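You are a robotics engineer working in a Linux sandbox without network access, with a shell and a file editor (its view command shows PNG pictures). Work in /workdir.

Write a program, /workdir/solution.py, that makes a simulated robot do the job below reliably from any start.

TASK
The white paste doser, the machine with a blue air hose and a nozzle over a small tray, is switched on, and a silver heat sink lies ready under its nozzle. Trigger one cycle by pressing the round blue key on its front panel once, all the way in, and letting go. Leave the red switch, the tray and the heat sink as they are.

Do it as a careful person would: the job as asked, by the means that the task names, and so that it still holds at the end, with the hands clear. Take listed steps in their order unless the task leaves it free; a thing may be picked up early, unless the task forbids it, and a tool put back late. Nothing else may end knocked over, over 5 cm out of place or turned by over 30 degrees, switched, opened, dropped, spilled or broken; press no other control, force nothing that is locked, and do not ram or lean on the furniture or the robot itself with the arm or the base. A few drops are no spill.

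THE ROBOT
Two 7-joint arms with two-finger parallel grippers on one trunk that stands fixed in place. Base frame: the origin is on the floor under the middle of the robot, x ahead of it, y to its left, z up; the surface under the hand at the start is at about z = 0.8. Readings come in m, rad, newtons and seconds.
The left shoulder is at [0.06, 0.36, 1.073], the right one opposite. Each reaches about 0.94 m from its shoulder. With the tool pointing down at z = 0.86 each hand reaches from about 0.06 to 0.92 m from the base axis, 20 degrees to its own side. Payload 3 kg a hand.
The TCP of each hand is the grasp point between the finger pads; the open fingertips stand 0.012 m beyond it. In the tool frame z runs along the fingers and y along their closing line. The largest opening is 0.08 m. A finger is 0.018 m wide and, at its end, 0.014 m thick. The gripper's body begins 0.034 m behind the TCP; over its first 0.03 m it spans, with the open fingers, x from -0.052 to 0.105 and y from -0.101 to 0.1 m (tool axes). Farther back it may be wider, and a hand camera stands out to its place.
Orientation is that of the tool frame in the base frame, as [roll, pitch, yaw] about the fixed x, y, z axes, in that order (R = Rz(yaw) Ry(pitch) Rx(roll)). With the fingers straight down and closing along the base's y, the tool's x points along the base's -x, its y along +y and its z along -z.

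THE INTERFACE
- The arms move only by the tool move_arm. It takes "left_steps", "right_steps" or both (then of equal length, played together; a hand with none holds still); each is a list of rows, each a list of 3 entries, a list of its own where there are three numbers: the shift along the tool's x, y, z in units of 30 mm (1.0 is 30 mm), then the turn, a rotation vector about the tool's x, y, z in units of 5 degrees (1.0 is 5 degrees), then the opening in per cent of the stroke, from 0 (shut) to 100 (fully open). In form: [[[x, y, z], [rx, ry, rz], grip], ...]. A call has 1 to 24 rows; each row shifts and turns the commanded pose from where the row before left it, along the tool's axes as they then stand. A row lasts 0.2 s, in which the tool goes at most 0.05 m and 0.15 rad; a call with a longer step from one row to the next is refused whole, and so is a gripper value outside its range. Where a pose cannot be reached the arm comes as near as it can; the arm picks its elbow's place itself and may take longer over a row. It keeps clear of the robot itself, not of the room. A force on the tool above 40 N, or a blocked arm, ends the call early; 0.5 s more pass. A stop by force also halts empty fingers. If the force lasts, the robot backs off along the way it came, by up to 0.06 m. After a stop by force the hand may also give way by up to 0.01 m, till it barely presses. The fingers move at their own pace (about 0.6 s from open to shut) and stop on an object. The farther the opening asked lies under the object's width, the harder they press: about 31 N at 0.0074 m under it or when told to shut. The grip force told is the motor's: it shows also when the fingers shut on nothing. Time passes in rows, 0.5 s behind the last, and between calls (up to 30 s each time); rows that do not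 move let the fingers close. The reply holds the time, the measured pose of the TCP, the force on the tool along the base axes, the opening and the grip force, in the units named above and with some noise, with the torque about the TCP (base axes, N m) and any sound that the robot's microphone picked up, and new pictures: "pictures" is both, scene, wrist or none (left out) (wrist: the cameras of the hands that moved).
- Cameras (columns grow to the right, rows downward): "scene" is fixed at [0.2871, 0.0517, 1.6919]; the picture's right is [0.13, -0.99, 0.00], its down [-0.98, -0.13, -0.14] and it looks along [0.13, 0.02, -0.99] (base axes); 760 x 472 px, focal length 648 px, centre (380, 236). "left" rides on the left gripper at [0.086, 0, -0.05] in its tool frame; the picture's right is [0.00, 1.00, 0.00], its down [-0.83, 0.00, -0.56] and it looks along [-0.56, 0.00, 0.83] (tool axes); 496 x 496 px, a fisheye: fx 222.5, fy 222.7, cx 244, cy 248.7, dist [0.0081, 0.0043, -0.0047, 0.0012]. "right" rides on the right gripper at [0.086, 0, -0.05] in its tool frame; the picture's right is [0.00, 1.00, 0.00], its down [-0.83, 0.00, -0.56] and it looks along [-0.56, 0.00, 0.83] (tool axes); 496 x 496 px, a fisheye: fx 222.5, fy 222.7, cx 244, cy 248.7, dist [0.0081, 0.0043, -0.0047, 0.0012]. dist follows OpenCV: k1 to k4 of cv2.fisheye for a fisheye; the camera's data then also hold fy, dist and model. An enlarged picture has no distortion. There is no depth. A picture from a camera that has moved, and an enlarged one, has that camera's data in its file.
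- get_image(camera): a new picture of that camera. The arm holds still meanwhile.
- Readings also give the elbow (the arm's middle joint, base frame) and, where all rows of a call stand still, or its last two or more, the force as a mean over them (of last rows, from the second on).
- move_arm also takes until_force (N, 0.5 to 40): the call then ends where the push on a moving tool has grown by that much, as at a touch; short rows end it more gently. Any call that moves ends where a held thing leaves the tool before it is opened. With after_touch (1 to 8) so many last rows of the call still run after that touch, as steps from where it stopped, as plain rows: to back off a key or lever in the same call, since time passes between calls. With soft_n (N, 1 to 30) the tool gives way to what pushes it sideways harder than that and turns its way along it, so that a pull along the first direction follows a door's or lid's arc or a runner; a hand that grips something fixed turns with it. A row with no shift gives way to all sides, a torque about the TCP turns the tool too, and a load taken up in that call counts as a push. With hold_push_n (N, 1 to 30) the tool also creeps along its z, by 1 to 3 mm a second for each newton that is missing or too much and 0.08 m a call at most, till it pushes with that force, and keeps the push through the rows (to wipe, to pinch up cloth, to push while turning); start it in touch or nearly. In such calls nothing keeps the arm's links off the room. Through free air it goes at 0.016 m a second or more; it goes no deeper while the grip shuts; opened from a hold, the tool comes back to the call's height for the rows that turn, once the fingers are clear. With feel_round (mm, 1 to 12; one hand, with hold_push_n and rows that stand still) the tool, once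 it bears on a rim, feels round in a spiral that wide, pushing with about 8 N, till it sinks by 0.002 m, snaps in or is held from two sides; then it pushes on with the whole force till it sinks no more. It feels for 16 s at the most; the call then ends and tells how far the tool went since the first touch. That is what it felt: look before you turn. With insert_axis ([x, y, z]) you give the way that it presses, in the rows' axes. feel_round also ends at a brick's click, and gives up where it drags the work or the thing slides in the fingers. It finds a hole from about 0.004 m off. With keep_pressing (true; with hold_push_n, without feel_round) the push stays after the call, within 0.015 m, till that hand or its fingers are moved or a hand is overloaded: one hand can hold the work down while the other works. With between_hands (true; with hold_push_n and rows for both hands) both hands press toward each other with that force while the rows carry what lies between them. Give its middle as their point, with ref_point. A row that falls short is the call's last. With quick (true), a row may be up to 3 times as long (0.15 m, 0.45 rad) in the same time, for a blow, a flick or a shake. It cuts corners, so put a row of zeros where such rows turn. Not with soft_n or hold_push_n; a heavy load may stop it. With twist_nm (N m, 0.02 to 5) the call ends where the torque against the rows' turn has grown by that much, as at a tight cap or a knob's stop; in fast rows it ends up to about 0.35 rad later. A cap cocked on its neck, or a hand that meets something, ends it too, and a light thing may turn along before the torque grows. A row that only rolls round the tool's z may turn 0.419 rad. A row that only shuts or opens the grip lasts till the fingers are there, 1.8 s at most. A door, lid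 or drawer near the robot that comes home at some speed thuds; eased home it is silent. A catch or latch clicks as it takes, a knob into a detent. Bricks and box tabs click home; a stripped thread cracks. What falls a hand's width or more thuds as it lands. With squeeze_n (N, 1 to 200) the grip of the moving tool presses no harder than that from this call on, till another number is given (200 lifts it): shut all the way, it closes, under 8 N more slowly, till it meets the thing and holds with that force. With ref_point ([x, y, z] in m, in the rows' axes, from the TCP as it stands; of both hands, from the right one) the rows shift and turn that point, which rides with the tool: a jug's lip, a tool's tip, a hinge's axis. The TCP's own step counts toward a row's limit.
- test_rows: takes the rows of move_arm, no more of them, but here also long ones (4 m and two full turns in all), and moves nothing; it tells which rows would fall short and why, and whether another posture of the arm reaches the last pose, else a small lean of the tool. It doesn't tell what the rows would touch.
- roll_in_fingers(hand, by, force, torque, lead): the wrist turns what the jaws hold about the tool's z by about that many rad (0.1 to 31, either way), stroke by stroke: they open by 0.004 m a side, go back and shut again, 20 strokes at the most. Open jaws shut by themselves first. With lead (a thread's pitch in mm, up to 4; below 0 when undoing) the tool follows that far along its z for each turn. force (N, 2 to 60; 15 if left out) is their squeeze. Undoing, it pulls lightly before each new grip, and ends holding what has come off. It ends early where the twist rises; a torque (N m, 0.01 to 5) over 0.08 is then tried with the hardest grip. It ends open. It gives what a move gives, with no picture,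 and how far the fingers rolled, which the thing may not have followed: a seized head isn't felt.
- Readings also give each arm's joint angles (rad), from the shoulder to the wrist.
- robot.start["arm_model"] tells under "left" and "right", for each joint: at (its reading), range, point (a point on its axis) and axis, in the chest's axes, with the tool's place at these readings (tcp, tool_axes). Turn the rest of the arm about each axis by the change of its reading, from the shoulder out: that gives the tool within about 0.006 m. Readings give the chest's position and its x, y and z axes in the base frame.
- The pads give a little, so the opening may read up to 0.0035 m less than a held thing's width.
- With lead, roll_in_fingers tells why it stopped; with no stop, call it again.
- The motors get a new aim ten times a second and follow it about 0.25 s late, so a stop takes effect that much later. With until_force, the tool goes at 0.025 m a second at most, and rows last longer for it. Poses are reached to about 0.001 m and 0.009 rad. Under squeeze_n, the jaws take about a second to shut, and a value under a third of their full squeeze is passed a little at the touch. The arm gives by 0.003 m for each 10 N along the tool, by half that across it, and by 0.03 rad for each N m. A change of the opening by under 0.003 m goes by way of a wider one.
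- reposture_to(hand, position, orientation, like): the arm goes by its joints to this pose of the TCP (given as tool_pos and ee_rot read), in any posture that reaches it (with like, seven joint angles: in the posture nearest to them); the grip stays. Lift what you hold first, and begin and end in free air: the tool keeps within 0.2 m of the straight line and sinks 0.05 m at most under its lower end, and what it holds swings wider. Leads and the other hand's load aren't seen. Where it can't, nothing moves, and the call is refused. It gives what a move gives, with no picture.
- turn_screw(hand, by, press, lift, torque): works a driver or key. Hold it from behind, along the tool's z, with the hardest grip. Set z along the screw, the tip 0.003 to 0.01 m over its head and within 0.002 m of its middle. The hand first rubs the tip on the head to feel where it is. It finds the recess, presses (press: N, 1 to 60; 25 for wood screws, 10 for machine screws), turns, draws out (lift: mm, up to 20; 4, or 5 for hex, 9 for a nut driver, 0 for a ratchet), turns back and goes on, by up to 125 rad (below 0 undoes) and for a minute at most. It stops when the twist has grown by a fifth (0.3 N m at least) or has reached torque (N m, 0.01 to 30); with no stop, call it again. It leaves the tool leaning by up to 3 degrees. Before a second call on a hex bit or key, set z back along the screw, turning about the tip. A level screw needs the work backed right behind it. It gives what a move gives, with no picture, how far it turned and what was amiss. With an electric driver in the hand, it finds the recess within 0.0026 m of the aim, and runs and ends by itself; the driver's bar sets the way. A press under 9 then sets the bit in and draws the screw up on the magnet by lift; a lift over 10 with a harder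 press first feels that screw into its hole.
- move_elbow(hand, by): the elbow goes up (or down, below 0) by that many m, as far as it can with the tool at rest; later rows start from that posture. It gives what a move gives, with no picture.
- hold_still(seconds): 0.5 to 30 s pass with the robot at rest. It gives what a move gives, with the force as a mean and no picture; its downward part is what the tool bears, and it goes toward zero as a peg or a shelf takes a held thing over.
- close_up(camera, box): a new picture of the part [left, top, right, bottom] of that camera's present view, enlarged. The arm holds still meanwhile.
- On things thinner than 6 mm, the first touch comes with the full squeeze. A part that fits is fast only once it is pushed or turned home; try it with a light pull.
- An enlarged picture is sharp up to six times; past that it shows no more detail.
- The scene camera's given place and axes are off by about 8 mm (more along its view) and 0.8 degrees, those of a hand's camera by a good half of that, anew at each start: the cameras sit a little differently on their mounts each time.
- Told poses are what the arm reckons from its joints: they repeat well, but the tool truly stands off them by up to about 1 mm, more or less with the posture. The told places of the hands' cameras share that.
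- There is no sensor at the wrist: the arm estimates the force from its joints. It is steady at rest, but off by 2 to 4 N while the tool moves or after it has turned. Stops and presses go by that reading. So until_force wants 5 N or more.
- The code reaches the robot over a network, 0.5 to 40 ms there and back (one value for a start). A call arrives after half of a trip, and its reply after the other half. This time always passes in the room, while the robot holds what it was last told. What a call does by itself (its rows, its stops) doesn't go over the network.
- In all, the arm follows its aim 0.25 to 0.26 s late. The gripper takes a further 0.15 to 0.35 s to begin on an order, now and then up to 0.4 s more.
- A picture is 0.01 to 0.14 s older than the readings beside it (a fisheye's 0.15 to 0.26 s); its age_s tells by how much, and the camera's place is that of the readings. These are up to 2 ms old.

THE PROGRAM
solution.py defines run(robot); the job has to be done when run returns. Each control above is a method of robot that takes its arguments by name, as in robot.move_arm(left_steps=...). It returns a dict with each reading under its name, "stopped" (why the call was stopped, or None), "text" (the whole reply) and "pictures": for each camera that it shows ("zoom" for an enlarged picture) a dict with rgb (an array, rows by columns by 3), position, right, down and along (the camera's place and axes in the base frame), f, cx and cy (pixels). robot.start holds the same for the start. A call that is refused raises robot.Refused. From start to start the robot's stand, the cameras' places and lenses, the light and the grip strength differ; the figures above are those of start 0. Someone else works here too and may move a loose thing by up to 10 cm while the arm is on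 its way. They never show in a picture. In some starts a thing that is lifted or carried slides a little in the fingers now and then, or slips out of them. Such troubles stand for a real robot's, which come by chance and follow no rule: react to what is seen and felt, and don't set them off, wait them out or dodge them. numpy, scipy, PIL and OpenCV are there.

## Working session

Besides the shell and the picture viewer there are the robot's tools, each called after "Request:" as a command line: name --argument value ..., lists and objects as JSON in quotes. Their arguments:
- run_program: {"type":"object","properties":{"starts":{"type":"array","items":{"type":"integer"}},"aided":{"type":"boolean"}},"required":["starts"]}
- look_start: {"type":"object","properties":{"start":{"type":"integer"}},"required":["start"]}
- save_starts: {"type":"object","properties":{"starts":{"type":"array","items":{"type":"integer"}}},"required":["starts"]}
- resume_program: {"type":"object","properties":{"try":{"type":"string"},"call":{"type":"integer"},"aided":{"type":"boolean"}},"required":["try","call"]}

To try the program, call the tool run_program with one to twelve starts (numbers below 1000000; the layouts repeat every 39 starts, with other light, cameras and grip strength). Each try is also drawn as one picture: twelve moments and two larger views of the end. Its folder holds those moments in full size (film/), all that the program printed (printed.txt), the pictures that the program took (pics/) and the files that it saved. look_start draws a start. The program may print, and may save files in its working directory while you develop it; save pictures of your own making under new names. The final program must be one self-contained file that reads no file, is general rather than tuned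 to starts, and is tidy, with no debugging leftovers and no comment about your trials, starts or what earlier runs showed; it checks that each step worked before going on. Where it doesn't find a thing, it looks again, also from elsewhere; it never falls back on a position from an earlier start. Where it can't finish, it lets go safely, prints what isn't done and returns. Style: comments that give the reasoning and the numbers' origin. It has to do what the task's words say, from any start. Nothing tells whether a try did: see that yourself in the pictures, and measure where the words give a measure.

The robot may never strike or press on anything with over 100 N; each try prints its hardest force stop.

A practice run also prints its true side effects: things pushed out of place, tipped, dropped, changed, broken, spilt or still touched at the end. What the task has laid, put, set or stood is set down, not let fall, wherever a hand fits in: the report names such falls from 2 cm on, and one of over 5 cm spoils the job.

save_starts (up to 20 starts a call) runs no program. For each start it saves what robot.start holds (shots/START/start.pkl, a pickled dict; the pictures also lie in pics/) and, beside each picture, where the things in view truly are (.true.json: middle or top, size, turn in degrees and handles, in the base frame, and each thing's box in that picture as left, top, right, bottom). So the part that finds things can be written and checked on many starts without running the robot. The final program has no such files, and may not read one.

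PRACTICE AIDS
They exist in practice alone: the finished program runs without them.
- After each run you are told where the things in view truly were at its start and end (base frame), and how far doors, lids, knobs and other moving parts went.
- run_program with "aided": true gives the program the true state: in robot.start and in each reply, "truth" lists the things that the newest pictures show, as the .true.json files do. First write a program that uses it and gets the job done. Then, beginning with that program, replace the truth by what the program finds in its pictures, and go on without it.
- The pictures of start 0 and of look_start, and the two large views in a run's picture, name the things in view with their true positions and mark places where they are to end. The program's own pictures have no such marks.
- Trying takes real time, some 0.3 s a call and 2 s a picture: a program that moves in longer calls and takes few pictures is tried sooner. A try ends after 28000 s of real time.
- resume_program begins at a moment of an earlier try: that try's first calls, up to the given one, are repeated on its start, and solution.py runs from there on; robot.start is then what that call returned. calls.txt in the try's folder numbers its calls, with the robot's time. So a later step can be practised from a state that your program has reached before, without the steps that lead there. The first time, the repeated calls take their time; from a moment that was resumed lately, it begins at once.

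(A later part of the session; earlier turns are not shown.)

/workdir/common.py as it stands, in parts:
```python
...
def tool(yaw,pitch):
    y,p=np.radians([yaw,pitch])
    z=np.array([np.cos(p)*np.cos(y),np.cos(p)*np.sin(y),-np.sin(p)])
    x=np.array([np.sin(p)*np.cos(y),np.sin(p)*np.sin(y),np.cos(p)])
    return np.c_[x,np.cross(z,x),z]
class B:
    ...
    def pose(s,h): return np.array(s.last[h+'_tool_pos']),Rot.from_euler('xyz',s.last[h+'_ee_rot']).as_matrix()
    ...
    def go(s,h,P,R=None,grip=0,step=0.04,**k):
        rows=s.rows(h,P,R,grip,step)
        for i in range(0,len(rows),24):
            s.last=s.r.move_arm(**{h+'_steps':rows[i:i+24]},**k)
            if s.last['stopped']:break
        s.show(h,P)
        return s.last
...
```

Request:
run_program --starts '[22,14]' --aided true

```text
start 22: the program ran to its end; ended at 42 s after 29 calls; force stops 0; side effects: none; picture: runs/007_start22/film.png
truly, at the start (base frame, m): paste doser dose key middle [0.584, 0.035, 0.848], slid to -0.0 (shut 0.0, open 0.005); press-fit header middle [0.428, 0.369, 0.825], slid to 0.0 (shut 0.0, open 0.005); header card middle [0.41, 0.41, 0.814], turned -93.0 degrees; paste doser power switch middle [0.583, -0.013, 0.85], turned to 7.0 degrees (shut -7.0, open 7.0); transistor module middle [0.41, -0.21, 0.813], turned -87.0 degrees; paste doser slide tray middle [0.676, 0.09, 0.897], slid to 0.0 (shut 0.0, open 0.16); copper wire spool middle [0.768, -0.344, 0.957], turned -90.0 degrees; coil winder spindle middle [0.67, -0.41, 0.939], turned to -0.0 degrees (shut 0.0, open 360.0); heat sink middle [0.71, 0.09, 0.915], turned 90.0 degrees; coil winder spool turntable middle [0.768, -0.344, 0.936], turned to 0.0 degrees (shut 0.0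, open 360.0); bobbin middle [0.42, -0.33, 0.817], turned -84.0 degrees; arbor press ram middle [0.68, 0.67, 1.007], slid to -0.0 (shut 0.0, open 0.055); coil winder zero key middle [0.584, -0.47, 0.86], slid to -0.0 (shut 0.0, open 0.005); arbor press slide tray middle [0.651, 0.67, 0.877], slid to 0.0 (shut 0.0, open 0.17)
truly, at the end (base frame, m): paste doser dose key middle [0.584, 0.035, 0.848], slid to -0.0 (shut 0.0, open 0.005); bobbin middle [0.42, -0.33, 0.817], turned -84.0 degrees; coil winder spindle middle [0.67, -0.41, 0.939], turned to -0.0 degrees (shut 0.0, open 360.0); coil winder zero key middle [0.584, -0.47, 0.86], slid to -0.0 (shut 0.0, open 0.005); paste doser power switch middle [0.583, -0.013, 0.85], turned to 7.0 degrees (shut -7.0, open 7.0); paste doser slide tray middle [0.676, 0.09, 0.897], slid to 0.0 (shut 0.0, open 0.16); heat sink middle [0.71, 0.09, 0.915], turned 90.0 degrees; wiping cloth middle [0.423, -0.552, 0.801], its own corners [[0.327, -0.467, 0.803], [0.337, -0.643, 0.801], [0.514, -0.634, 0.801], [0.504, -0.458, 0.801]], 100% lying open; transistor module middle [0.41, -0.21, 0.813], turned -87.0 degrees; coil winder crank middle [0.69, -0.557, 0.949], turned to -0.0 degrees (shut 0.0, open 360.0); copper wire spool middle [0.768, -0.344, 0.957], turned -90.0 degrees; coil winder spool turntable middle [0.768, -0.344, 0.936], turned to 0.0 degrees (shut 0.0, open 360.0)
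truly, parts that move: paste doser dose key slides from 0 (shut) to 5 (open) mm: -0 at the start, -0 to -0 on the way, -0 at the end; press-fit header slides from 0 (shut) to 5 (open) mm: 0 at the start, 0 to 0 on the way, 0 at the end; paste doser power switch turns from -7 (shut) to 7 (open) degrees: 7 at the start, 7 to 7 on the way, 7 at the end; paste doser slide tray slides from 0 (shut) to 160 (open) mm: 0 at the start, 0 to 0 on the way, 0 at the end; coil winder spindle turns from 0 (shut) to 360 (open) degrees: -0 at the start, -0 to -0 on the way, -0 at the end; coil winder spool turntable turns from 0 (shut) to 360 (open) degrees: 0 at the start, 0 to 0 on the way, 0 at the end; arbor press ram slides from 0 (shut) to 55 (open) mm: -0 at the start, -0 to -0 on the way, -0 at the end; coil winder zero key slides from 0 (shut) to 5 (open) mm: -0 at the start, -0 to -0 on the way, -0 at the end
im [ 0.503 -0.005  0.878] at [0.503, -0.0048, 0.8778] [-3.14, -1.32, 0.348] q [1.279, 0.517, -0.312, 2.183, -1.583, 1.114, -0.471] elbow [0.1489, 0.1519, 1.309] F [-1.9, 1.7, 3.3] None
14.4 left aim [0.5211 0.0416 0.8434] at [0.5215, 0.0418, 0.8438] [3.133, -1.302, 0.354] q [1.223, 0.56, -0.346, 2.231, -1.695, 1.045, -0.354] elbow [0.166, 0.15, 1.299] F [-0.8, -0.6, 3.2] None
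15.2 left aim [0.5411 0.0416 0.8434] at [0.5407, 0.0412, 0.8436] [-3.128, -1.311, 0.335] q [1.199, 0.59, -0.354, 2.185, -1.705, 1.031, -0.372] elbow [0.174, 0.1471, 1.292] F [-2.3, 1.8, 4.1] None
t: 20.1
left_tool_pos: [0.5377, 0.041, 0.8435]
left_ee_rot: [-3.128, -1.31, 0.337]
left_force: [0.6, -1.9, -0.8]
left_torque: [0.15, -0.02, 0.31]
left_grip_width: 0.0
left_grasp_force: 21.7
left_joint angles: [1.196, 0.585, -0.344, 2.192, -1.705, 1.04, -0.372]
left_elbow: [0.173, 0.148, 1.2942]
right_tool_pos: [0.4001, -0.4, 1.1209]
right_ee_rot: [-3.141, 0.0, -3.142]
right_force: [-0.2, 0.4, -1.7]
right_torque: [0.02, 0.01, -0.21]
right_grip_width: 0.08
right_grasp_force: 0.0
right_joint angles: [0.115, -0.7, -0.195, 2.573, -0.131, 1.262, 0.005]
right_elbow: [-0.0789, -0.3919, 1.3671]
left joints allow a turn about the tool's z of: [3.142, -2.443]
a touch in row 17; it went on from row 21
chest position: [0.0002, -0.0, 1.073]
chest axes: [[1.0, 0.0, -0.0001], [0.0, 1.0, 0.0], [0.0001, 0.0, 1.0]]
heard: click
['stopped', 'text', 't', 'left_tool_pos', 'left_ee_rot', 'left_force', 'left_torque', 'left_grip_width', 'left_grasp_force', 'left_joint angles', 'left_elbow', 'right_tool_pos', 'right_ee_rot', 'right_force', 'right_torque', 'right_grip_width', 'right_grasp_force', 'right_joint angles', 'right_elbow', "left joints allow a turn about the tool's z of", 'a touch in row 17; it went on from row 21', 'chest position', 'chest axes', 'heard', 'truth', 'pictures']
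22.6 None
25.2 None
27.7 None
30.3 None
32.9 None
35.4 None
36.6 left aim [0.4411 0.0416 0.8734] at [0.4417, 0.0417, 0.873] [-3.136, -1.309, 0.344] q [1.311, 0.389, -0.267, 2.409, -1.592, 1.178, -0.367] elbow [0.1309, 0.179, 1.3351] F [1.8, 0.0, 0.1] None
38.6 left aim [0.45, 0.05, 1.15] at [0.4483, 0.0505, 1.1506] [1.815, -1.569, 1.325] q [1.281, -0.405, -0.318, 2.658, -2.054, 1.206, -0.812] elbow [0.07, 0.4169, 1.3941] F [0.0, -1.2, -1.9] None
41.9 left aim [0.45, 0.05, 1.15] at [0.4502, 0.0504, 1.1501] [-1.571, 0.002, -1.573] q [1.15, -0.384, -0.199, 2.649, -2.04, 1.162, -2.365] elbow [0.057, 0.4059, 1.3962] F [2.7, -1.5, -0.4] None

start 14: the program ran to its end; ended at 44 s after 29 calls; force stops 0; side effects: none; picture: runs/007_start14/film.png
truly, at the start (base frame, m): paste doser dose key middle [0.834, -0.015, 0.848], slid to -0.0 (shut 0.0, open 0.005); transistor module middle [0.66, -0.26, 0.813], turned -87.0 degrees; press-fit header middle [0.678, 0.319, 0.825], slid to 0.0 (shut 0.0, open 0.005); header card middle [0.66, 0.36, 0.814], turned -93.0 degrees; bobbin middle [0.67, -0.38, 0.817], turned -84.0 degrees; paste doser power switch middle [0.833, -0.063, 0.85], turned to 7.0 degrees (shut -7.0, open 7.0); coil winder zero key middle [0.834, -0.52, 0.86], slid to -0.0 (shut 0.0, open 0.005); coil winder spindle middle [0.92, -0.46, 0.939], turned to -0.0 degrees (shut 0.0, open 360.0); wiping cloth middle [0.673, -0.602, 0.801], its own corners [[0.577, -0.517, 0.803], [0.587, -0.693, 0.801], [0.764, -0.684, 0.801], [0.754, -0.508, 0.801]], 100% lying open; paste doser slide tray middle [0.926, 0.04, 0.897], slid to 0.0 (shut 0.0, open 0.16); arbor press ram middle [0.93, 0.62, 1.007], slid to -0.0 (shut 0.0, open 0.055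); arbor press slide tray middle [0.901, 0.62, 0.877], slid to 0.0 (shut 0.0, open 0.17)
truly, at the end (base frame, m): paste doser dose key middle [0.834, -0.015, 0.848], slid to -0.0 (shut 0.0, open 0.005); bobbin middle [0.67, -0.38, 0.817], turned -84.0 degrees; transistor module middle [0.66, -0.26, 0.813], turned -87.0 degrees
truly, parts that move: paste doser dose key slides from 0 (shut) to 5 (open) mm: -0 at the start, -0 to -0 on the way, -0 at the end; press-fit header slides from 0 (shut) to 5 (open) mm: 0 at the start, 0 to 0 on the way, 0 at the end; paste doser power switch turns from -7 (shut) to 7 (open) degrees: 7 at the start, 7 to 7 on the way, 7 at the end; coil winder zero key slides from 0 (shut) to 5 (open) mm: -0 at the start, -0 to -0 on the way, -0 at the end; coil winder spindle turns from 0 (shut) to 360 (open) degrees: -0 at the start, -0 to -0 on the way, -0 at the end; paste doser slide tray slides from 0 (shut) to 160 (open) mm: 0 at the start, 0 to 0 on the way, 0 at the end; arbor press ram slides from 0 (shut) to 55 (open) mm: -0 at the start, -0 to -0 on the way, -0 at the end; arbor press slide tray slides from 0 (shut) to 170 (open) mm: 0 at the start, 0 to 0 on the way, 0 at the end
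529, -0.0543, 0.8776] [-3.133, -1.305, 0.339] q [0.913, 0.998, -0.326, 1.339, -1.506, 0.848, -0.855] elbow [0.2692, 0.132, 1.1789] F [-1.9, -4.8, 0.3] None
15.8 left aim [ 0.7711 -0.0084  0.8434] at [0.7714, -0.0091, 0.8436] [3.128, -1.316, 0.363] q [0.878, 1.045, -0.368, 1.356, -1.581, 0.794, -0.745] elbow [0.2818, 0.139, 1.1651] F [-2.4, -1.9, 1.5] None
16.7 left aim [ 0.7911 -0.0084  0.8434] at [0.7914, -0.0078, 0.8435] [3.141, -1.305, 0.349] q [0.834, 1.089, -0.356, 1.267, -1.553, 0.771, -0.805] elbow [0.294, 0.146, 1.1511] F [-3.0, -1.1, 2.5] None
t: 21.6
left_tool_pos: [0.788, -0.0081, 0.844]
left_ee_rot: [3.141, -1.307, 0.348]
left_force: [1.4, -1.2, -3.0]
left_torque: [0.3, -0.21, 0.08]
left_grip_width: 0.0
left_grasp_force: 31.0
left_joint angles: [0.843, 1.08, -0.361, 1.286, -1.559, 0.771, -0.794]
left_elbow: [0.2908, 0.144, 1.1539]
right_tool_pos: [0.3997, -0.4004, 1.1205]
right_ee_rot: [-3.141, -0.002, -3.141]
right_force: [0.4, -0.8, 0.2]
right_torque: [0.1, -0.08, 0.04]
right_grip_width: 0.0802
right_grasp_force: 0.2
right_joint angles: [0.023, -0.691, -0.119, 2.574, -0.08, 1.257, -0.044]
right_elbow: [-0.0781, -0.3731, 1.3689]
left joints allow a turn about the tool's z of: [2.793, -2.793]
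a touch in row 17; it went on from row 21
chest position: [0.0002, -0.0, 1.0729]
chest axes: [[1.0, 0.0, -0.0001], [0.0, 1.0, 0.0], [0.0001, 0.0, 1.0]]
heard: click
['stopped', 'text', 't', 'left_tool_pos', 'left_ee_rot', 'left_force', 'left_torque', 'left_grip_width', 'left_grasp_force', 'left_joint angles', 'left_elbow', 'right_tool_pos', 'right_ee_rot', 'right_force', 'right_torque', 'right_grip_width', 'right_grasp_force', 'right_joint angles', 'right_elbow', "left joints allow a turn about the tool's z of", 'a touch in row 17; it went on from row 21', 'chest position', 'chest axes', 'heard', 'truth', 'pictures']
24.1 None
26.6 None
29.1 None
31.7 None
34.2 None
36.8 None
37.9 left aim [ 0.6911 -0.0084  0.8734] at [0.6914, -0.0082, 0.8731] [3.138, -1.307, 0.349] q [1.021, 0.812, -0.387, 1.698, -1.634, 0.853, -0.642] elbow [0.2341, 0.1359, 1.235] F [2.1, -1.6, -2.8] None
40.5 left aim [0.45, 0.05, 1.15] at [0.4494, 0.0486, 1.1491] [-0.85, -1.571, -2.293] q [1.339, -0.4, -0.367, 2.655, -2.059, 1.23, -0.82] elbow [0.0772, 0.4169, 1.3939] F [1.7, -0.8, -2.0] None
43.9 left aim [0.45, 0.05, 1.15] at [0.4489, 0.0493, 1.1505] [-1.571, 0.004, -1.569] q [1.203, -0.386, -0.241, 2.649, -2.037, 1.183, -2.377] elbow [0.0619, 0.4091, 1.3962] F [2.2, 1.3, -4.5] None
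```

```bash
cd /workdir; cat > v.py <<'E'
import pickle,numpy as np,cv2
from PIL import Image
rows=[]
for s in (22,14):
    D=pickle.load(open(f'runs/007_start{s}/D.pkl','rb'))
    r=[]
    for n in ['near1']+[f'after{i}' for i in range(7)]:
        im=D[n]['rgb'][40:350,30:420].copy();cv2.putText(im,f"{n} {D[n]['t']}",(5,300),0,0.6,(255,255,0),2);r.append(im)
    rows+= [np.hstack(r[:4]),np.hstack(r[4:])]
Image.fromarray(np.vstack(rows)).save('pics/m.png')
D=pickle.load(open('runs/007_start22/D.pkl','rb'))
p=D['profile'];P,R=p['pose']
g=np.mgrid[0.04:-0.26:-0.0004,0.15:-0.12:-0.0004]
X=P+g[0][...,None]*R[:,2]+g[1][...,None]*R[:,0]-p['position']
u=p['cx']+p['f']*(X@p['right'])/(X@p['along']);v=p['cy']+p['f']*(X@p['down'])/(X@p['along'])
im=cv2.remap(p['rgb'],u.astype('f'),v.astype('f'),cv2.INTER_CUBIC)
def px(x,z):return int((0.15-x)/0.0004),int((0.04-z)/0.0004)
for x,z in [(0,0),(0,0.012),(0.086,-0.05)]:cv2.circle(im,px(x,z),3,(255,0,0),-1)
cv2.circle(im,px(0.057,-0.030),17,(255,255,0),1)
cv2.rectangle(im,px(-0.052,-0.034),px(0.105,-0.064),(255,0,255),1)
Image.fromarray(im).save('pics/prof.png')
E
python3 v.py
```

```text
(no output)
```

View /workdir/pics/m.png

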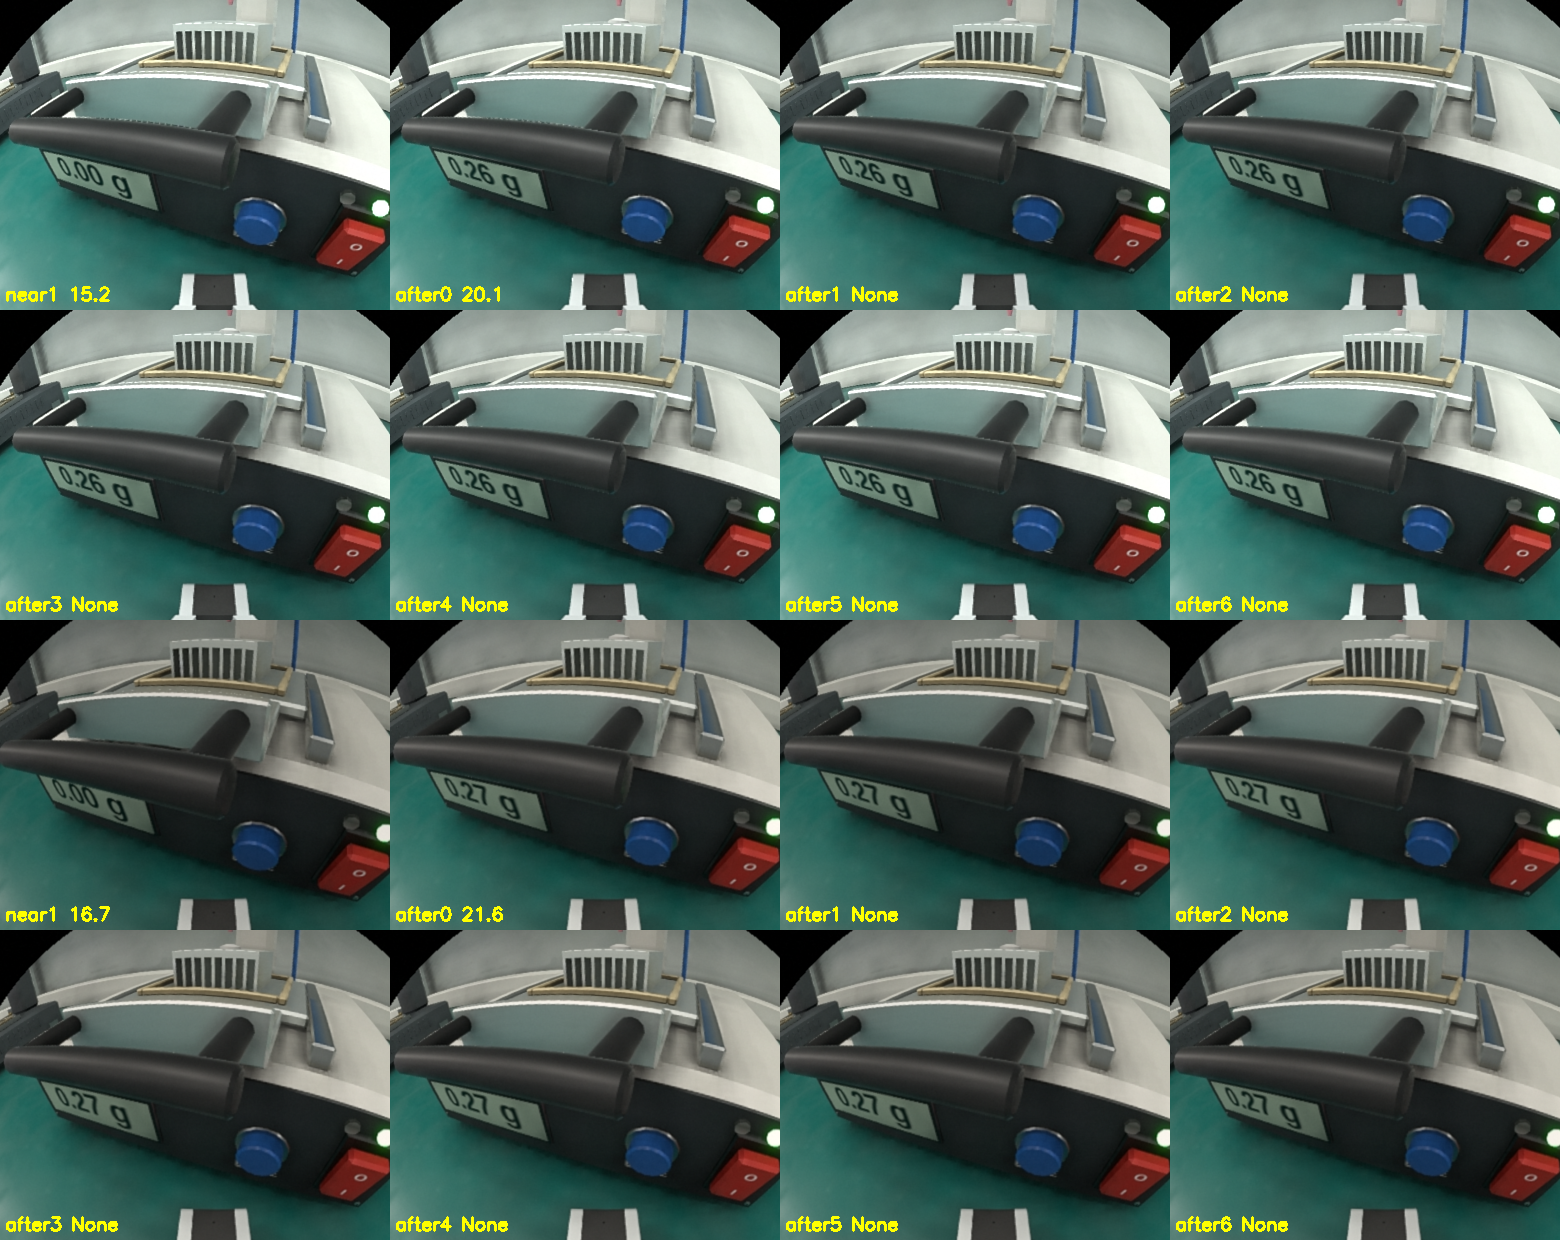

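View /workdir/pics/prof.png

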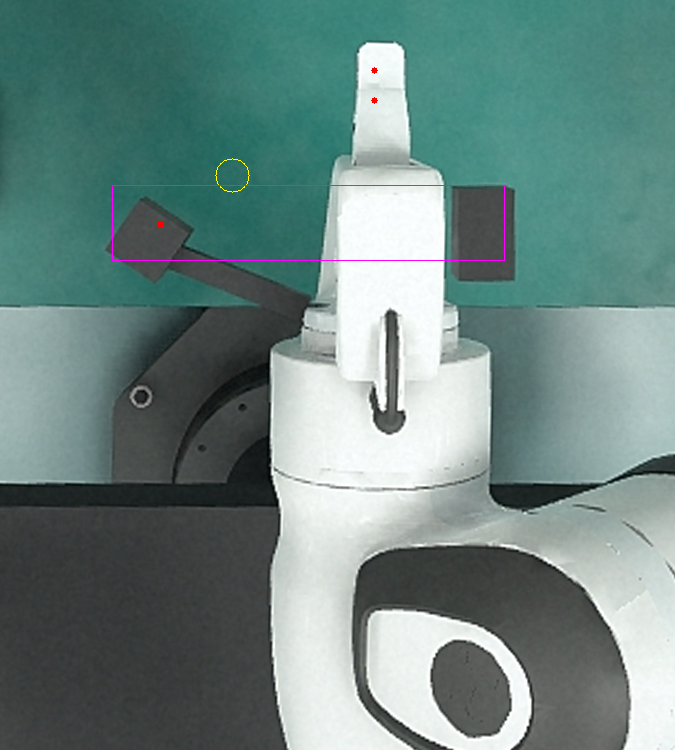

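```bash
cd /workdir; cat common.py > solution.py; cat >> solution.py <<'E'
def th(r,n='paste doser dose key'):
    tr=r.get('truth') or []
    things=tr['things'] if isinstance(tr,dict) else tr
    return ([t for t in things if t['name']==n]+[None])[0]
def proj(p,X):
    d=X-p['position'];x,y,z=d@p['right'],d@p['down'],d@p['along'];r=np.hypot(x,y);t=np.arctan2(r,z)
    return np.array([p['cx']+p['f']*t*x/r,p['cy']+p['f']*t*y/r])
def run(robot):
    b=B(robot);b.show=lambda *a:None
    K=np.array(th(robot.start)['handles'][0])
    D={'K':K}
    def keep(n,r,c='left'): D[n]=dict(r['pictures'][c],pose=b.pose('left'),t=r.get('t'),q=b.last['left_joint angles'])
    p,_=b.pose('right')
    b.go('right',[p[0]-0.04,p[1],1.10],grip=100)
    b.go('right',[0.40,-0.40,1.12],grip=100)
    p,_=b.pose('left')
    b.go('left',[p[0]-0.04,p[1],1.10],grip=0)
    b.go('left',[0.38,0.15,1.12],grip=0)
    R=tool(0,20)
    b.last=robot.reposture_to(hand='left',position=[0.40,0.08,1.02],orientation=Rot.from_matrix(R).as_euler('xyz').tolist(),like=[1.4,-0.3,-0.4,2.6,-1.7,1.0,-0.8])
    keep('look0',robot.get_image(camera='left'))
    keep('look1',b.go('left',[0.38,-0.06,0.98],R,pictures='wrist'))
    keep('look2',b.go('left',[0.38,0.06,0.94],R,pictures='wrist'))
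    for n,off,y in (('mid0',[-0.11,0.05,0.04],0),('mid1',[-0.09,-0.06,0.04],0),('mid2',[-0.10,0,0.02],0)):
        keep(n,b.go('left',K+off,tool(y,28),pictures='wrist'))
        u,v=proj(D[n],K)
        keep(n+'z',robot.close_up(camera='left',box=[int(u-60),int(v-60),int(u-60)+120,int(v-60)+120]),'zoom')
    keep('fing',robot.close_up(camera='left',box=[164,270,324,430]),'zoom')
    R=tool(0,28)
    T=K+[0,0,0.002]-R@np.array([0.008,0,0.012])
    b.go('left',T+[-0.02,0,0.0],R)
    keep('near',b.go('left',T+[-0.015,0,0.0],R,pictures='wrist'))
    t0=b.last['t'];f0=np.array(b.last['left_force'])
    a=(R.T@[1,0,0]/0.03)
    r=robot.move_arm(left_steps=[[(a*0.003).tolist(),[0,0,0],0]]*12,until_force=9,pictures='wrist');b.last=r
    keep('in',r)
    print(r['stopped'],r.get('heard'),round(r['t']-t0,2),(r['left_tool_pos']-T)*1000,r['left_force']-f0,th(r)['now'],r['left_joint angles'])
    r=b.go('left',T+[-0.04,0,0],R,pictures='wrist');keep('after',r);print(r['stopped'],r.get('heard'),(r['left_tool_pos']-T)*1000)
    pickle.dump(D,open('D.pkl','wb'))
E
```

```text
(no output)
```

Request:
run_program --starts '[3,4,14,17,12,11]' --aided true

```text
start 3: the program ran to its end; ended at 22 s after 19 calls; force stops 0; side effects: none; picture: runs/008_start3/film.png
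truly, at the start (base frame, m): paste doser dose key middle [0.584, 0.085, 0.848], slid to -0.0 (shut 0.0, open 0.005); copper wire spool middle [0.768, -0.294, 0.957], turned -90.0 degrees; coil winder spool turntable middle [0.768, -0.294, 0.936], turned to 0.0 degrees (shut 0.0, open 360.0); press-fit header middle [0.428, 0.419, 0.825], slid to 0.0 (shut 0.0, open 0.005); paste doser power switch middle [0.583, 0.037, 0.85], turned to 7.0 degrees (shut -7.0, open 7.0); coil winder spindle middle [0.67, -0.36, 0.939], turned to -0.0 degrees (shut 0.0, open 360.0); header card middle [0.41, 0.46, 0.814], turned -93.0 degrees; paste doser slide tray middle [0.676, 0.14, 0.897], slid to 0.0 (shut 0.0, open 0.16); heat sink middle [0.71, 0.14, 0.915], turned 90.0 degrees; transistor module middle [0.41, -0.16, 0.813], turned -87.0 degrees; coil winder zero key middle [0.584, -0.42, 0.86], slid to -0.0 (shut 0.0, open 0.005); bobbin middle [0.42, -0.28, 0.817], turned -84.0 degrees; arbor press ram middle [0.68, 0.72, 1.007], slid to -0.0 (shut 0.0, open 0.055); arbor press slide tray middle [0.652, 0.72, 0.877], slid to 0.0 (shut 0.0, open 0.17)
truly, at the end (base frame, m): paste doser dose key middle [0.584, 0.085, 0.848], slid to -0.0 (shut 0.0, open 0.005); paste doser power switch middle [0.583, 0.037, 0.85], turned to 7.0 degrees (shut -7.0, open 7.0); paste doser slide tray middle [0.676, 0.14, 0.897], slid to 0.0 (shut 0.0, open 0.16); heat sink middle [0.71, 0.14, 0.915], turned 90.0 degrees; transistor module middle [0.41, -0.16, 0.813], turned -87.0 degrees; coil winder zero key middle [0.584, -0.42, 0.86], slid to -0.0 (shut 0.0, open 0.005); bobbin middle [0.42, -0.28, 0.817], turned -84.0 degrees; coil winder spindle middle [0.67, -0.36, 0.939], turned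 to -0.0 degrees (shut 0.0, open 360.0); wiping cloth middle [0.423, -0.502, 0.801], its own corners [[0.327, -0.417, 0.803], [0.337, -0.594, 0.801], [0.514, -0.585, 0.801], [0.504, -0.408, 0.801]], 100% lying open; press-fit header middle [0.428, 0.419, 0.825], slid to 0.0 (shut 0.0, open 0.005); coil winder crank middle [0.69, -0.508, 0.949], turned to -0.0 degrees (shut 0.0, open 360.0); header card middle [0.41, 0.46, 0.814], turned -93.0 degrees; copper wire spool middle [0.768, -0.294, 0.957], turned -90.0 degrees; coil winder spool turntable middle [0.768, -0.294, 0.936], turned to 0.0 degrees (shut 0.0, open 360.0)
truly, parts that move: paste doser dose key slides from 0 (shut) to 5 (open) mm: -0 at the start, -0 to 4.3 on the way, -0 at the end; coil winder spool turntable turns from 0 (shut) to 360 (open) degrees: 0 at the start, 0 to 0 on the way, 0 at the end; press-fit header slides from 0 (shut) to 5 (open) mm: 0 at the start, 0 to 0 on the way, 0 at the end; paste doser power switch turns from -7 (shut) to 7 (open) degrees: 7 at the start, 7 to 7 on the way, 7 at the end; coil winder spindle turns from 0 (shut) to 360 (open) degrees: -0 at the start, -0 to -0 on the way, -0 at the end; paste doser slide tray slides from 0 (shut) to 160 (open) mm: 0 at the start, 0 to 0 on the way, 0 at the end; coil winder zero key slides from 0 (shut) to 5 (open) mm: -0 at the start, -0 to -0 on the way, -0 at the end; arbor press ram slides from 0 (shut) to 55 (open) mm: -0 at the start, -0 to -0 on the way, -0 at the end
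stopped in row 10 (left hand): the force on the tool changed by as much as was asked; the commanded pose now lies on the row's line, as far along as the tool got click 2.5 [3.7511 0.5    0.2299] [ 2.   5.1 -5.2] 0.0043 [1.066, 0.459, -0.473, 2.271, -2.32, 0.607, -0.204]
None None [-38.7489   0.5      0.1299]

start 4: the program ran to its end; ended at 22 s after 19 calls; force stops 0; side effects: none; picture: runs/008_start4/film.png
truly, at the start (base frame, m): paste doser dose key middle [0.534, 0.035, 0.848], slid to -0.0 (shut 0.0, open 0.005); press-fit header middle [0.378, 0.369, 0.825], slid to 0.0 (shut 0.0, open 0.005); coil winder spindle middle [0.62, -0.41, 0.939], turned to -0.0 degrees (shut 0.0, open 360.0); copper wire spool middle [0.718, -0.344, 0.957], turned -90.0 degrees; paste doser slide tray middle [0.626, 0.09, 0.897], slid to 0.0 (shut 0.0, open 0.16); heat sink middle [0.66, 0.09, 0.915], turned 90.0 degrees; coil winder spool turntable middle [0.718, -0.344, 0.936], turned to 0.0 degrees (shut 0.0, open 360.0); header card middle [0.36, 0.41, 0.814], turned -93.0 degrees; transistor module middle [0.36, -0.21, 0.813], turned -87.0 degrees; paste doser power switch middle [0.533, -0.013, 0.85], turned to 7.0 degrees (shut -7.0, open 7.0); bobbin middle [0.37, -0.33, 0.817], turned -84.0 degrees; coil winder zero key middle [0.534, -0.47, 0.86], slid to -0.0 (shut 0.0, open 0.005); arbor press ram middle [0.63, 0.67, 1.007], slid to -0.0 (shut 0.0, open 0.055); arbor press slide tray middle [0.601, 0.67, 0.877], slid to 0.0 (shut 0.0, open 0.17); coil winder crank middle [0.64, -0.557, 0.949], turned to -0.0 degrees (shut 0.0, open 360.0)
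truly, at the end (base frame, m): paste doser dose key middle [0.534, 0.035, 0.848], slid to -0.0 (shut 0.0, open 0.005); paste doser power switch middle [0.533, -0.013, 0.85], turned to 7.0 degrees (shut -7.0, open 7.0); paste doser slide tray middle [0.626, 0.09, 0.897], slid to 0.0 (shut 0.0, open 0.16); heat sink middle [0.66, 0.09, 0.915], turned 90.0 degrees; transistor module middle [0.36, -0.21, 0.813], turned -87.0 degrees; coil winder spindle middle [0.62, -0.41, 0.939], turned to -0.0 degrees (shut 0.0, open 360.0); coil winder zero key middle [0.534, -0.47, 0.86], slid to -0.0 (shut 0.0, open 0.005); bobbin middle [0.37, -0.33, 0.817], turned -84.0 degrees; coil winder crank middle [0.64, -0.557, 0.949], turned to -0.0 degrees (shut 0.0, open 360.0); wiping cloth middle [0.373, -0.552, 0.801], its own corners [[0.277, -0.467, 0.803], [0.287, -0.643, 0.801], [0.464, -0.635, 0.801], [0.454, -0.458, 0.801]], 100% lying open; copper wire spool middle [0.718, -0.344, 0.957], turned -90.0 degrees; coil winder spool turntable middle [0.718, -0.344, 0.936], turned to 0.0 degrees (shut 0.0, open 360.0); header card middle [0.36, 0.41, 0.814], turned -93.0 degrees
truly, parts that move: paste doser dose key slides from 0 (shut) to 5 (open) mm: -0 at the start, -0 to 4.2 on the way, -0 at the end; press-fit header slides from 0 (shut) to 5 (open) mm: 0 at the start, 0 to 0 on the way, 0 at the end; coil winder spindle turns from 0 (shut) to 360 (open) degrees: -0 at the start, -0 to -0 on the way, -0 at the end; paste doser slide tray slides from 0 (shut) to 160 (open) mm: 0 at the start, 0 to 0 on the way, 0 at the end; coil winder spool turntable turns from 0 (shut) to 360 (open) degrees: 0 at the start, 0 to 0 on the way, 0 at the end; paste doser power switch turns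 from -7 (shut) to 7 (open) degrees: 7 at the start, 7 to 7 on the way, 7 at the end; coil winder zero key slides from 0 (shut) to 5 (open) mm: -0 at the start, -0 to -0 on the way, -0 at the end; arbor press ram slides from 0 (shut) to 55 (open) mm: -0 at the start, -0 to -0 on the way, -0 at the end
stopped in row 9 (left hand): the force on the tool changed by as much as was asked; the commanded pose now lies on the row's line, as far along as the tool got click 2.5 [ 3.8511  0.3    -0.0701] [-0.3  0.9 -5.5] 0.0042 [1.162, 0.428, -0.414, 2.316, -2.133, 0.686, -0.295]
None None [-38.9489   0.3      0.0299]

start 14: the program ran to its end; ended at 25 s after 19 calls; force stops 0; side effects: none; picture: runs/008_start14/film.png
truly, at the start (base frame, m): paste doser dose key middle [0.834, -0.015, 0.848], slid to -0.0 (shut 0.0, open 0.005); transistor module middle [0.66, -0.26, 0.813], turned -87.0 degrees; press-fit header middle [0.678, 0.319, 0.825], slid to 0.0 (shut 0.0, open 0.005); header card middle [0.66, 0.36, 0.814], turned -93.0 degrees; bobbin middle [0.67, -0.38, 0.817], turned -84.0 degrees; paste doser power switch middle [0.833, -0.063, 0.85], turned to 7.0 degrees (shut -7.0, open 7.0); coil winder zero key middle [0.834, -0.52, 0.86], slid to -0.0 (shut 0.0, open 0.005); coil winder spindle middle [0.92, -0.46, 0.939], turned to -0.0 degrees (shut 0.0, open 360.0); wiping cloth middle [0.673, -0.602, 0.801], its own corners [[0.577, -0.517, 0.803], [0.587, -0.693, 0.801], [0.764, -0.684, 0.801], [0.754, -0.508, 0.801]], 100% lying open; paste doser slide tray middle [0.926, 0.04, 0.897], slid to 0.0 (shut 0.0, open 0.16); arbor press ram middle [0.93, 0.62, 1.007], slid to -0.0 (shut 0.0, open 0.055); arbor press slide tray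 middle [0.901, 0.62, 0.877], slid to 0.0 (shut 0.0, open 0.17)
truly, at the end (base frame, m): paste doser dose key middle [0.834, -0.015, 0.848], slid to -0.0 (shut 0.0, open 0.005); paste doser power switch middle [0.833, -0.063, 0.85], turned to 7.0 degrees (shut -7.0, open 7.0); paste doser slide tray middle [0.926, 0.04, 0.897], slid to 0.0 (shut 0.0, open 0.16); heat sink middle [0.96, 0.04, 0.915], turned 90.0 degrees; transistor module middle [0.66, -0.26, 0.813], turned -87.0 degrees; press-fit header middle [0.678, 0.319, 0.825], slid to 0.0 (shut 0.0, open 0.005); bobbin middle [0.67, -0.38, 0.817], turned -84.0 degrees; header card middle [0.66, 0.36, 0.814], turned -93.0 degrees
truly, parts that move: paste doser dose key slides from 0 (shut) to 5 (open) mm: -0 at the start, -0 to 4.6 on the way, -0 at the end; press-fit header slides from 0 (shut) to 5 (open) mm: 0 at the start, 0 to 0 on the way, 0 at the end; paste doser power switch turns from -7 (shut) to 7 (open) degrees: 7 at the start, 7 to 7 on the way, 7 at the end; coil winder zero key slides from 0 (shut) to 5 (open) mm: -0 at the start, -0 to -0 on the way, -0 at the end; coil winder spindle turns from 0 (shut) to 360 (open) degrees: -0 at the start, -0 to -0 on the way, -0 at the end; paste doser slide tray slides from 0 (shut) to 160 (open) mm: 0 at the start, 0 to 0 on the way, 0 at the end; arbor press ram slides from 0 (shut) to 55 (open) mm: -0 at the start, -0 to -0 on the way, -0 at the end; arbor press slide tray slides from 0 (shut) to 170 (open) mm: 0 at the start, 0 to 0 on the way, 0 at the end
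stopped in row 9 (left hand): the force on the tool changed by as much as was asked; the commanded pose now lies on the row's line, as far along as the tool got click 2.2 [ 3.7511 -0.2    -0.1701] [-1.6  3.3  0.7] 0.0046 [0.686, 1.087, -0.365, 1.173, -1.628, 0.264, -0.972]
None None [-39.7489   0.8      0.0299]

start 17: the program ran to its end; ended at 20 s after 19 calls; force stops 0; side effects: none; picture: runs/008_start17/film.png
truly, at the start (base frame, m): paste doser dose key middle [0.534, -0.015, 0.848], slid to -0.0 (shut 0.0, open 0.005); copper wire spool middle [0.718, -0.394, 0.957], turned -90.0 degrees; coil winder spool turntable middle [0.718, -0.394, 0.936], turned to 0.0 degrees (shut 0.0, open 360.0); coil winder spindle middle [0.62, -0.46, 0.939], turned to -0.0 degrees (shut 0.0, open 360.0); paste doser slide tray middle [0.626, 0.04, 0.897], slid to 0.0 (shut 0.0, open 0.16); heat sink middle [0.66, 0.04, 0.915], turned 90.0 degrees; press-fit header middle [0.378, 0.319, 0.825], slid to 0.0 (shut 0.0, open 0.005); header card middle [0.36, 0.36, 0.814], turned -93.0 degrees; paste doser power switch middle [0.533, -0.063, 0.85], turned to 7.0 degrees (shut -7.0, open 7.0); coil winder zero key middle [0.534, -0.52, 0.86], slid to -0.0 (shut 0.0, open 0.005); coil winder crank middle [0.64, -0.607, 0.949], turned to -0.0 degrees (shut 0.0, open 360.0); transistor module middle [0.36, -0.26, 0.813], turned -87.0 degrees; bobbin middle [0.37, -0.38, 0.817], turned -84.0 degrees; arbor press ram middle [0.63, 0.62, 1.007], slid to -0.0 (shut 0.0, open 0.055); arbor press slide tray middle [0.601, 0.62, 0.877], slid to 0.0 (shut 0.0, open 0.17)
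truly, at the end (base frame, m): paste doser dose key middle [0.534, -0.015, 0.848], slid to -0.0 (shut 0.0, open 0.005); paste doser power switch middle [0.533, -0.063, 0.85], turned to 7.0 degrees (shut -7.0, open 7.0); paste doser slide tray middle [0.626, 0.04, 0.897], slid to 0.0 (shut 0.0, open 0.16); heat sink middle [0.66, 0.04, 0.915], turned 90.0 degrees; transistor module middle [0.36, -0.26, 0.813], turned -87.0 degrees; coil winder spindle middle [0.62, -0.46, 0.939], turned to -0.0 degrees (shut 0.0, open 360.0); bobbin middle [0.37, -0.38, 0.817], turned -84.0 degrees; coil winder zero key middle [0.534, -0.52, 0.86], slid to -0.0 (shut 0.0, open 0.005); press-fit header middle [0.378, 0.319, 0.825], slid to 0.0 (shut 0.0, open 0.005); copper wire spool middle [0.718, -0.394, 0.957], turned -90.0 degrees; coil winder crank middle [0.64, -0.607, 0.949], turned to -0.0 degrees (shut 0.0, open 360.0); coil winder spool turntable middle [0.718, -0.394, 0.936], turned to 0.0 degrees (shut 0.0, open 360.0); wiping cloth middle [0.373, -0.602, 0.801], its own corners [[0.277, -0.517, 0.803], [0.287, -0.693, 0.801], [0.464, -0.685, 0.801], [0.454, -0.508, 0.801]], 100% lying open; header card middle [0.36, 0.36, 0.814], turned -93.0 degrees
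truly, parts that move: paste doser dose key slides from 0 (shut) to 5 (open) mm: -0 at the start, -0 to 4.3 on the way, -0 at the end; coil winder spool turntable turns from 0 (shut) to 360 (open) degrees: 0 at the start, 0 to 0 on the way, 0 at the end; coil winder spindle turns from 0 (shut) to 360 (open) degrees: -0 at the start, -0 to -0 on the way, -0 at the end; paste doser slide tray slides from 0 (shut) to 160 (open) mm: 0 at the start, 0 to 0 on the way, 0 at the end; press-fit header slides from 0 (shut) to 5 (open) mm: 0 at the start, 0 to 0 on the way, 0 at the end; paste doser power switch turns from -7 (shut) to 7 (open) degrees: 7 at the start, 7 to 7 on the way, 7 at the end; coil winder zero key slides from 0 (shut) to 5 (open) mm: -0 at the start, -0 to -0 on the way, -0 at the end; coil winder crank turns from 0 (shut) to 360 (open) degrees: -0 at the start, -0 to -0 on the way, -0 at the end
stopped in row 10 (left hand): the force on the tool changed by as much as was asked; the commanded pose now lies on the row's line, as far along as the tool got click 2.5 [ 4.1511 -1.4    -0.0701] [ 0.4  0.4 -0.1] 0.0043 [1.19, 0.49, -0.379, 2.206, -1.986, 0.682, -0.4]
None None [-38.6489   1.       0.9299]

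start 12: the program ran to its end; ended at 22 s after 19 calls; force stops 0; side effects: none; picture: runs/008_start12/film.png
truly, at the start (base frame, m): paste doser dose key middle [0.584, 0.085, 0.848], slid to -0.0 (shut 0.0, open 0.005); copper wire spool middle [0.768, -0.294, 0.957], turned -90.0 degrees; coil winder spindle middle [0.67, -0.36, 0.939], turned to -0.0 degrees (shut 0.0, open 360.0); coil winder spool turntable middle [0.768, -0.294, 0.936], turned to 0.0 degrees (shut 0.0, open 360.0); paste doser slide tray middle [0.676, 0.14, 0.897], slid to 0.0 (shut 0.0, open 0.16); press-fit header middle [0.428, 0.419, 0.825], slid to 0.0 (shut 0.0, open 0.005); heat sink middle [0.71, 0.14, 0.915], turned 90.0 degrees; coil winder zero key middle [0.584, -0.42, 0.86], slid to -0.0 (shut 0.0, open 0.005); paste doser power switch middle [0.583, 0.037, 0.85], turned to 7.0 degrees (shut -7.0, open 7.0); transistor module middle [0.41, -0.16, 0.813], turned -87.0 degrees; header card middle [0.41, 0.46, 0.814], turned -93.0 degrees; bobbin middle [0.42, -0.28, 0.817], turned -84.0 degrees; coil winder crank middle [0.69, -0.507, 0.949], turned to -0.0 degrees (shut 0.0, open 360.0)
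truly, at the end (base frame, m): paste doser dose key middle [0.584, 0.085, 0.848], slid to -0.0 (shut 0.0, open 0.005); paste doser power switch middle [0.583, 0.037, 0.85], turned to 7.0 degrees (shut -7.0, open 7.0); paste doser slide tray middle [0.676, 0.14, 0.897], slid to 0.0 (shut 0.0, open 0.16); heat sink middle [0.71, 0.14, 0.915], turned 90.0 degrees; transistor module middle [0.41, -0.16, 0.813], turned -87.0 degrees; coil winder zero key middle [0.584, -0.42, 0.86], slid to -0.0 (shut 0.0, open 0.005); bobbin middle [0.42, -0.28, 0.817], turned -84.0 degrees; coil winder spindle middle [0.67, -0.36, 0.939], turned to -0.0 degrees (shut 0.0, open 360.0); wiping cloth middle [0.423, -0.502, 0.801], its own corners [[0.327, -0.417, 0.803], [0.337, -0.593, 0.801], [0.514, -0.584, 0.801], [0.504, -0.408, 0.801]], 100% lying open; coil winder crank middle [0.69, -0.507, 0.949], turned to -0.0 degrees (shut 0.0, open 360.0); copper wire spool middle [0.768, -0.294, 0.957], turned -90.0 degrees; coil winder spool turntable middle [0.768, -0.294, 0.936], turned to 0.0 degrees (shut 0.0, open 360.0)
truly, parts that move: paste doser dose key slides from 0 (shut) to 5 (open) mm: -0 at the start, -0 to 4.2 on the way, -0 at the end; coil winder spindle turns from 0 (shut) to 360 (open) degrees: -0 at the start, -0 to -0 on the way, -0 at the end; coil winder spool turntable turns from 0 (shut) to 360 (open) degrees: 0 at the start, 0 to 0 on the way, 0 at the end; paste doser slide tray slides from 0 (shut) to 160 (open) mm: 0 at the start, 0 to 0 on the way, 0 at the end; press-fit header slides from 0 (shut) to 5 (open) mm: 0 at the start, 0 to 0 on the way, 0 at the end; coil winder zero key slides from 0 (shut) to 5 (open) mm: -0 at the start, -0 to -0 on the way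, -0 at the end; paste doser power switch turns from -7 (shut) to 7 (open) degrees: 7 at the start, 7 to 7 on the way, 7 at the end; coil winder crank turns from 0 (shut) to 360 (open) degrees: -0 at the start, -0 to -0 on the way, -0 at the end
stopped in row 9 (left hand): the force on the tool changed by as much as was asked; the commanded pose now lies on the row's line, as far along as the tool got click 2.4 [ 3.8511 -0.1    -0.3701] [-1.7 -3.8  0.2] 0.0042 [1.059, 0.459, -0.464, 2.269, -2.321, 0.611, -0.208]
None None [-40.0489  -0.2     -0.3701]

start 11: the program ran to its end; ended at 21 s after 19 calls; force stops 0; side effects: none; picture: runs/008_start11/film.png
truly, at the start (base frame, m): paste doser dose key middle [0.584, 0.035, 0.848], slid to -0.0 (shut 0.0, open 0.005); paste doser power switch middle [0.583, -0.013, 0.85], turned to 7.0 degrees (shut -7.0, open 7.0); paste doser slide tray middle [0.676, 0.09, 0.897], slid to 0.0 (shut 0.0, open 0.16); heat sink middle [0.71, 0.09, 0.915], turned 90.0 degrees; transistor module middle [0.41, -0.21, 0.813], turned -87.0 degrees; press-fit header middle [0.428, 0.369, 0.825], slid to 0.0 (shut 0.0, open 0.005); header card middle [0.41, 0.41, 0.814], turned -93.0 degrees; bobbin middle [0.42, -0.33, 0.817], turned -84.0 degrees; copper wire spool middle [0.768, -0.344, 0.957], turned -90.0 degrees; coil winder spindle middle [0.67, -0.41, 0.939], turned to -0.0 degrees (shut 0.0, open 360.0); coil winder spool turntable middle [0.768, -0.344, 0.936], turned to 0.0 degrees (shut 0.0, open 360.0); coil winder zero key middle [0.584, -0.47, 0.86], slid to -0.0 (shut 0.0, open 0.005)
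truly, at the end (base frame, m): paste doser dose key middle [0.584, 0.035, 0.848], slid to -0.0 (shut 0.0, open 0.005); paste doser power switch middle [0.583, -0.013, 0.85], turned to 7.0 degrees (shut -7.0, open 7.0); paste doser slide tray middle [0.676, 0.09, 0.897], slid to 0.0 (shut 0.0, open 0.16); heat sink middle [0.71, 0.09, 0.915], turned 90.0 degrees; transistor module middle [0.41, -0.21, 0.813], turned -87.0 degrees; bobbin middle [0.42, -0.33, 0.817], turned -84.0 degrees; coil winder spindle middle [0.67, -0.41, 0.939], turned to -0.0 degrees (shut 0.0, open 360.0); coil winder zero key middle [0.584, -0.47, 0.86], slid to -0.0 (shut 0.0, open 0.005); press-fit header middle [0.428, 0.369, 0.825], slid to 0.0 (shut 0.0, open 0.005); wiping cloth middle [0.423, -0.552, 0.801], its own corners [[0.327, -0.467, 0.803], [0.337, -0.643, 0.801], [0.514, -0.634, 0.801], [0.504, -0.458, 0.801]], 100% lying open; header card middle [0.41, 0.41, 0.814], turned -93.0 degrees; copper wire spool middle [0.768, -0.344, 0.957], turned -90.0 degrees; coil winder spool turntable middle [0.768, -0.344, 0.936], turned to 0.0 degrees (shut 0.0, open 360.0)
truly, parts that move: paste doser dose key slides from 0 (shut) to 5 (open) mm: -0 at the start, -0 to 4.2 on the way, -0 at the end; paste doser power switch turns from -7 (shut) to 7 (open) degrees: 7 at the start, 7 to 7 on the way, 7 at the end; paste doser slide tray slides from 0 (shut) to 160 (open) mm: 0 at the start, 0 to 0 on the way, 0 at the end; press-fit header slides from 0 (shut) to 5 (open) mm: 0 at the start, 0 to 0 on the way, 0 at the end; coil winder spindle turns from 0 (shut) to 360 (open) degrees: -0 at the start, -0 to -0 on the way, -0 at the end; coil winder spool turntable turns from 0 (shut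) to 360 (open) degrees: 0 at the start, 0 to 0 on the way, 0 at the end; coil winder zero key slides from 0 (shut) to 5 (open) mm: -0 at the start, -0 to -0 on the way, -0 at the end; coil winder crank turns from 0 (shut) to 360 (open) degrees: -0 at the start, -0 to -0 on the way, -0 at the end
stopped in row 9 (left hand): the force on the tool changed by as much as was asked; the commanded pose now lies on the row's line, as far along as the tool got click 2.5 [ 3.7511 -1.      0.1299] [-1.1 -1.7 -1.4] 0.0042 [1.079, 0.504, -0.417, 2.18, -2.161, 0.604, -0.323]
None None [-38.7489   0.1      0.4299]
```

```bash
cd /workdir; cat > v.py <<'E'
import pickle,numpy as np,cv2
from PIL import Image
rows=[]
for s in (3,4,14,17):
    D=pickle.load(open(f'runs/008_start{s}/D.pkl','rb'))
    rows.append(np.hstack([cv2.resize(D[n]['rgb'],(380,380),interpolation=cv2.INTER_AREA) for n in ['look0','look1','mid0z','mid1z','fing']]))
print({k:v['rgb'].shape for k,v in D.items() if k!='K'})
Image.fromarray(np.vstack(rows)).save('pics/m.png')
E
python3 v.py
```

```text
{'look0': (496, 496, 3), 'look1': (496, 496, 3), 'look2': (496, 496, 3), 'mid0': (496, 496, 3), 'mid0z': (496, 496, 3), 'mid1': (496, 496, 3), 'mid1z': (496, 496, 3), 'mid2': (496, 496, 3), 'mid2z': (496, 496, 3), 'fing': (496, 496, 3), 'near': (496, 496, 3), 'in': (496, 496, 3), 'after': (496, 496, 3)}
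```

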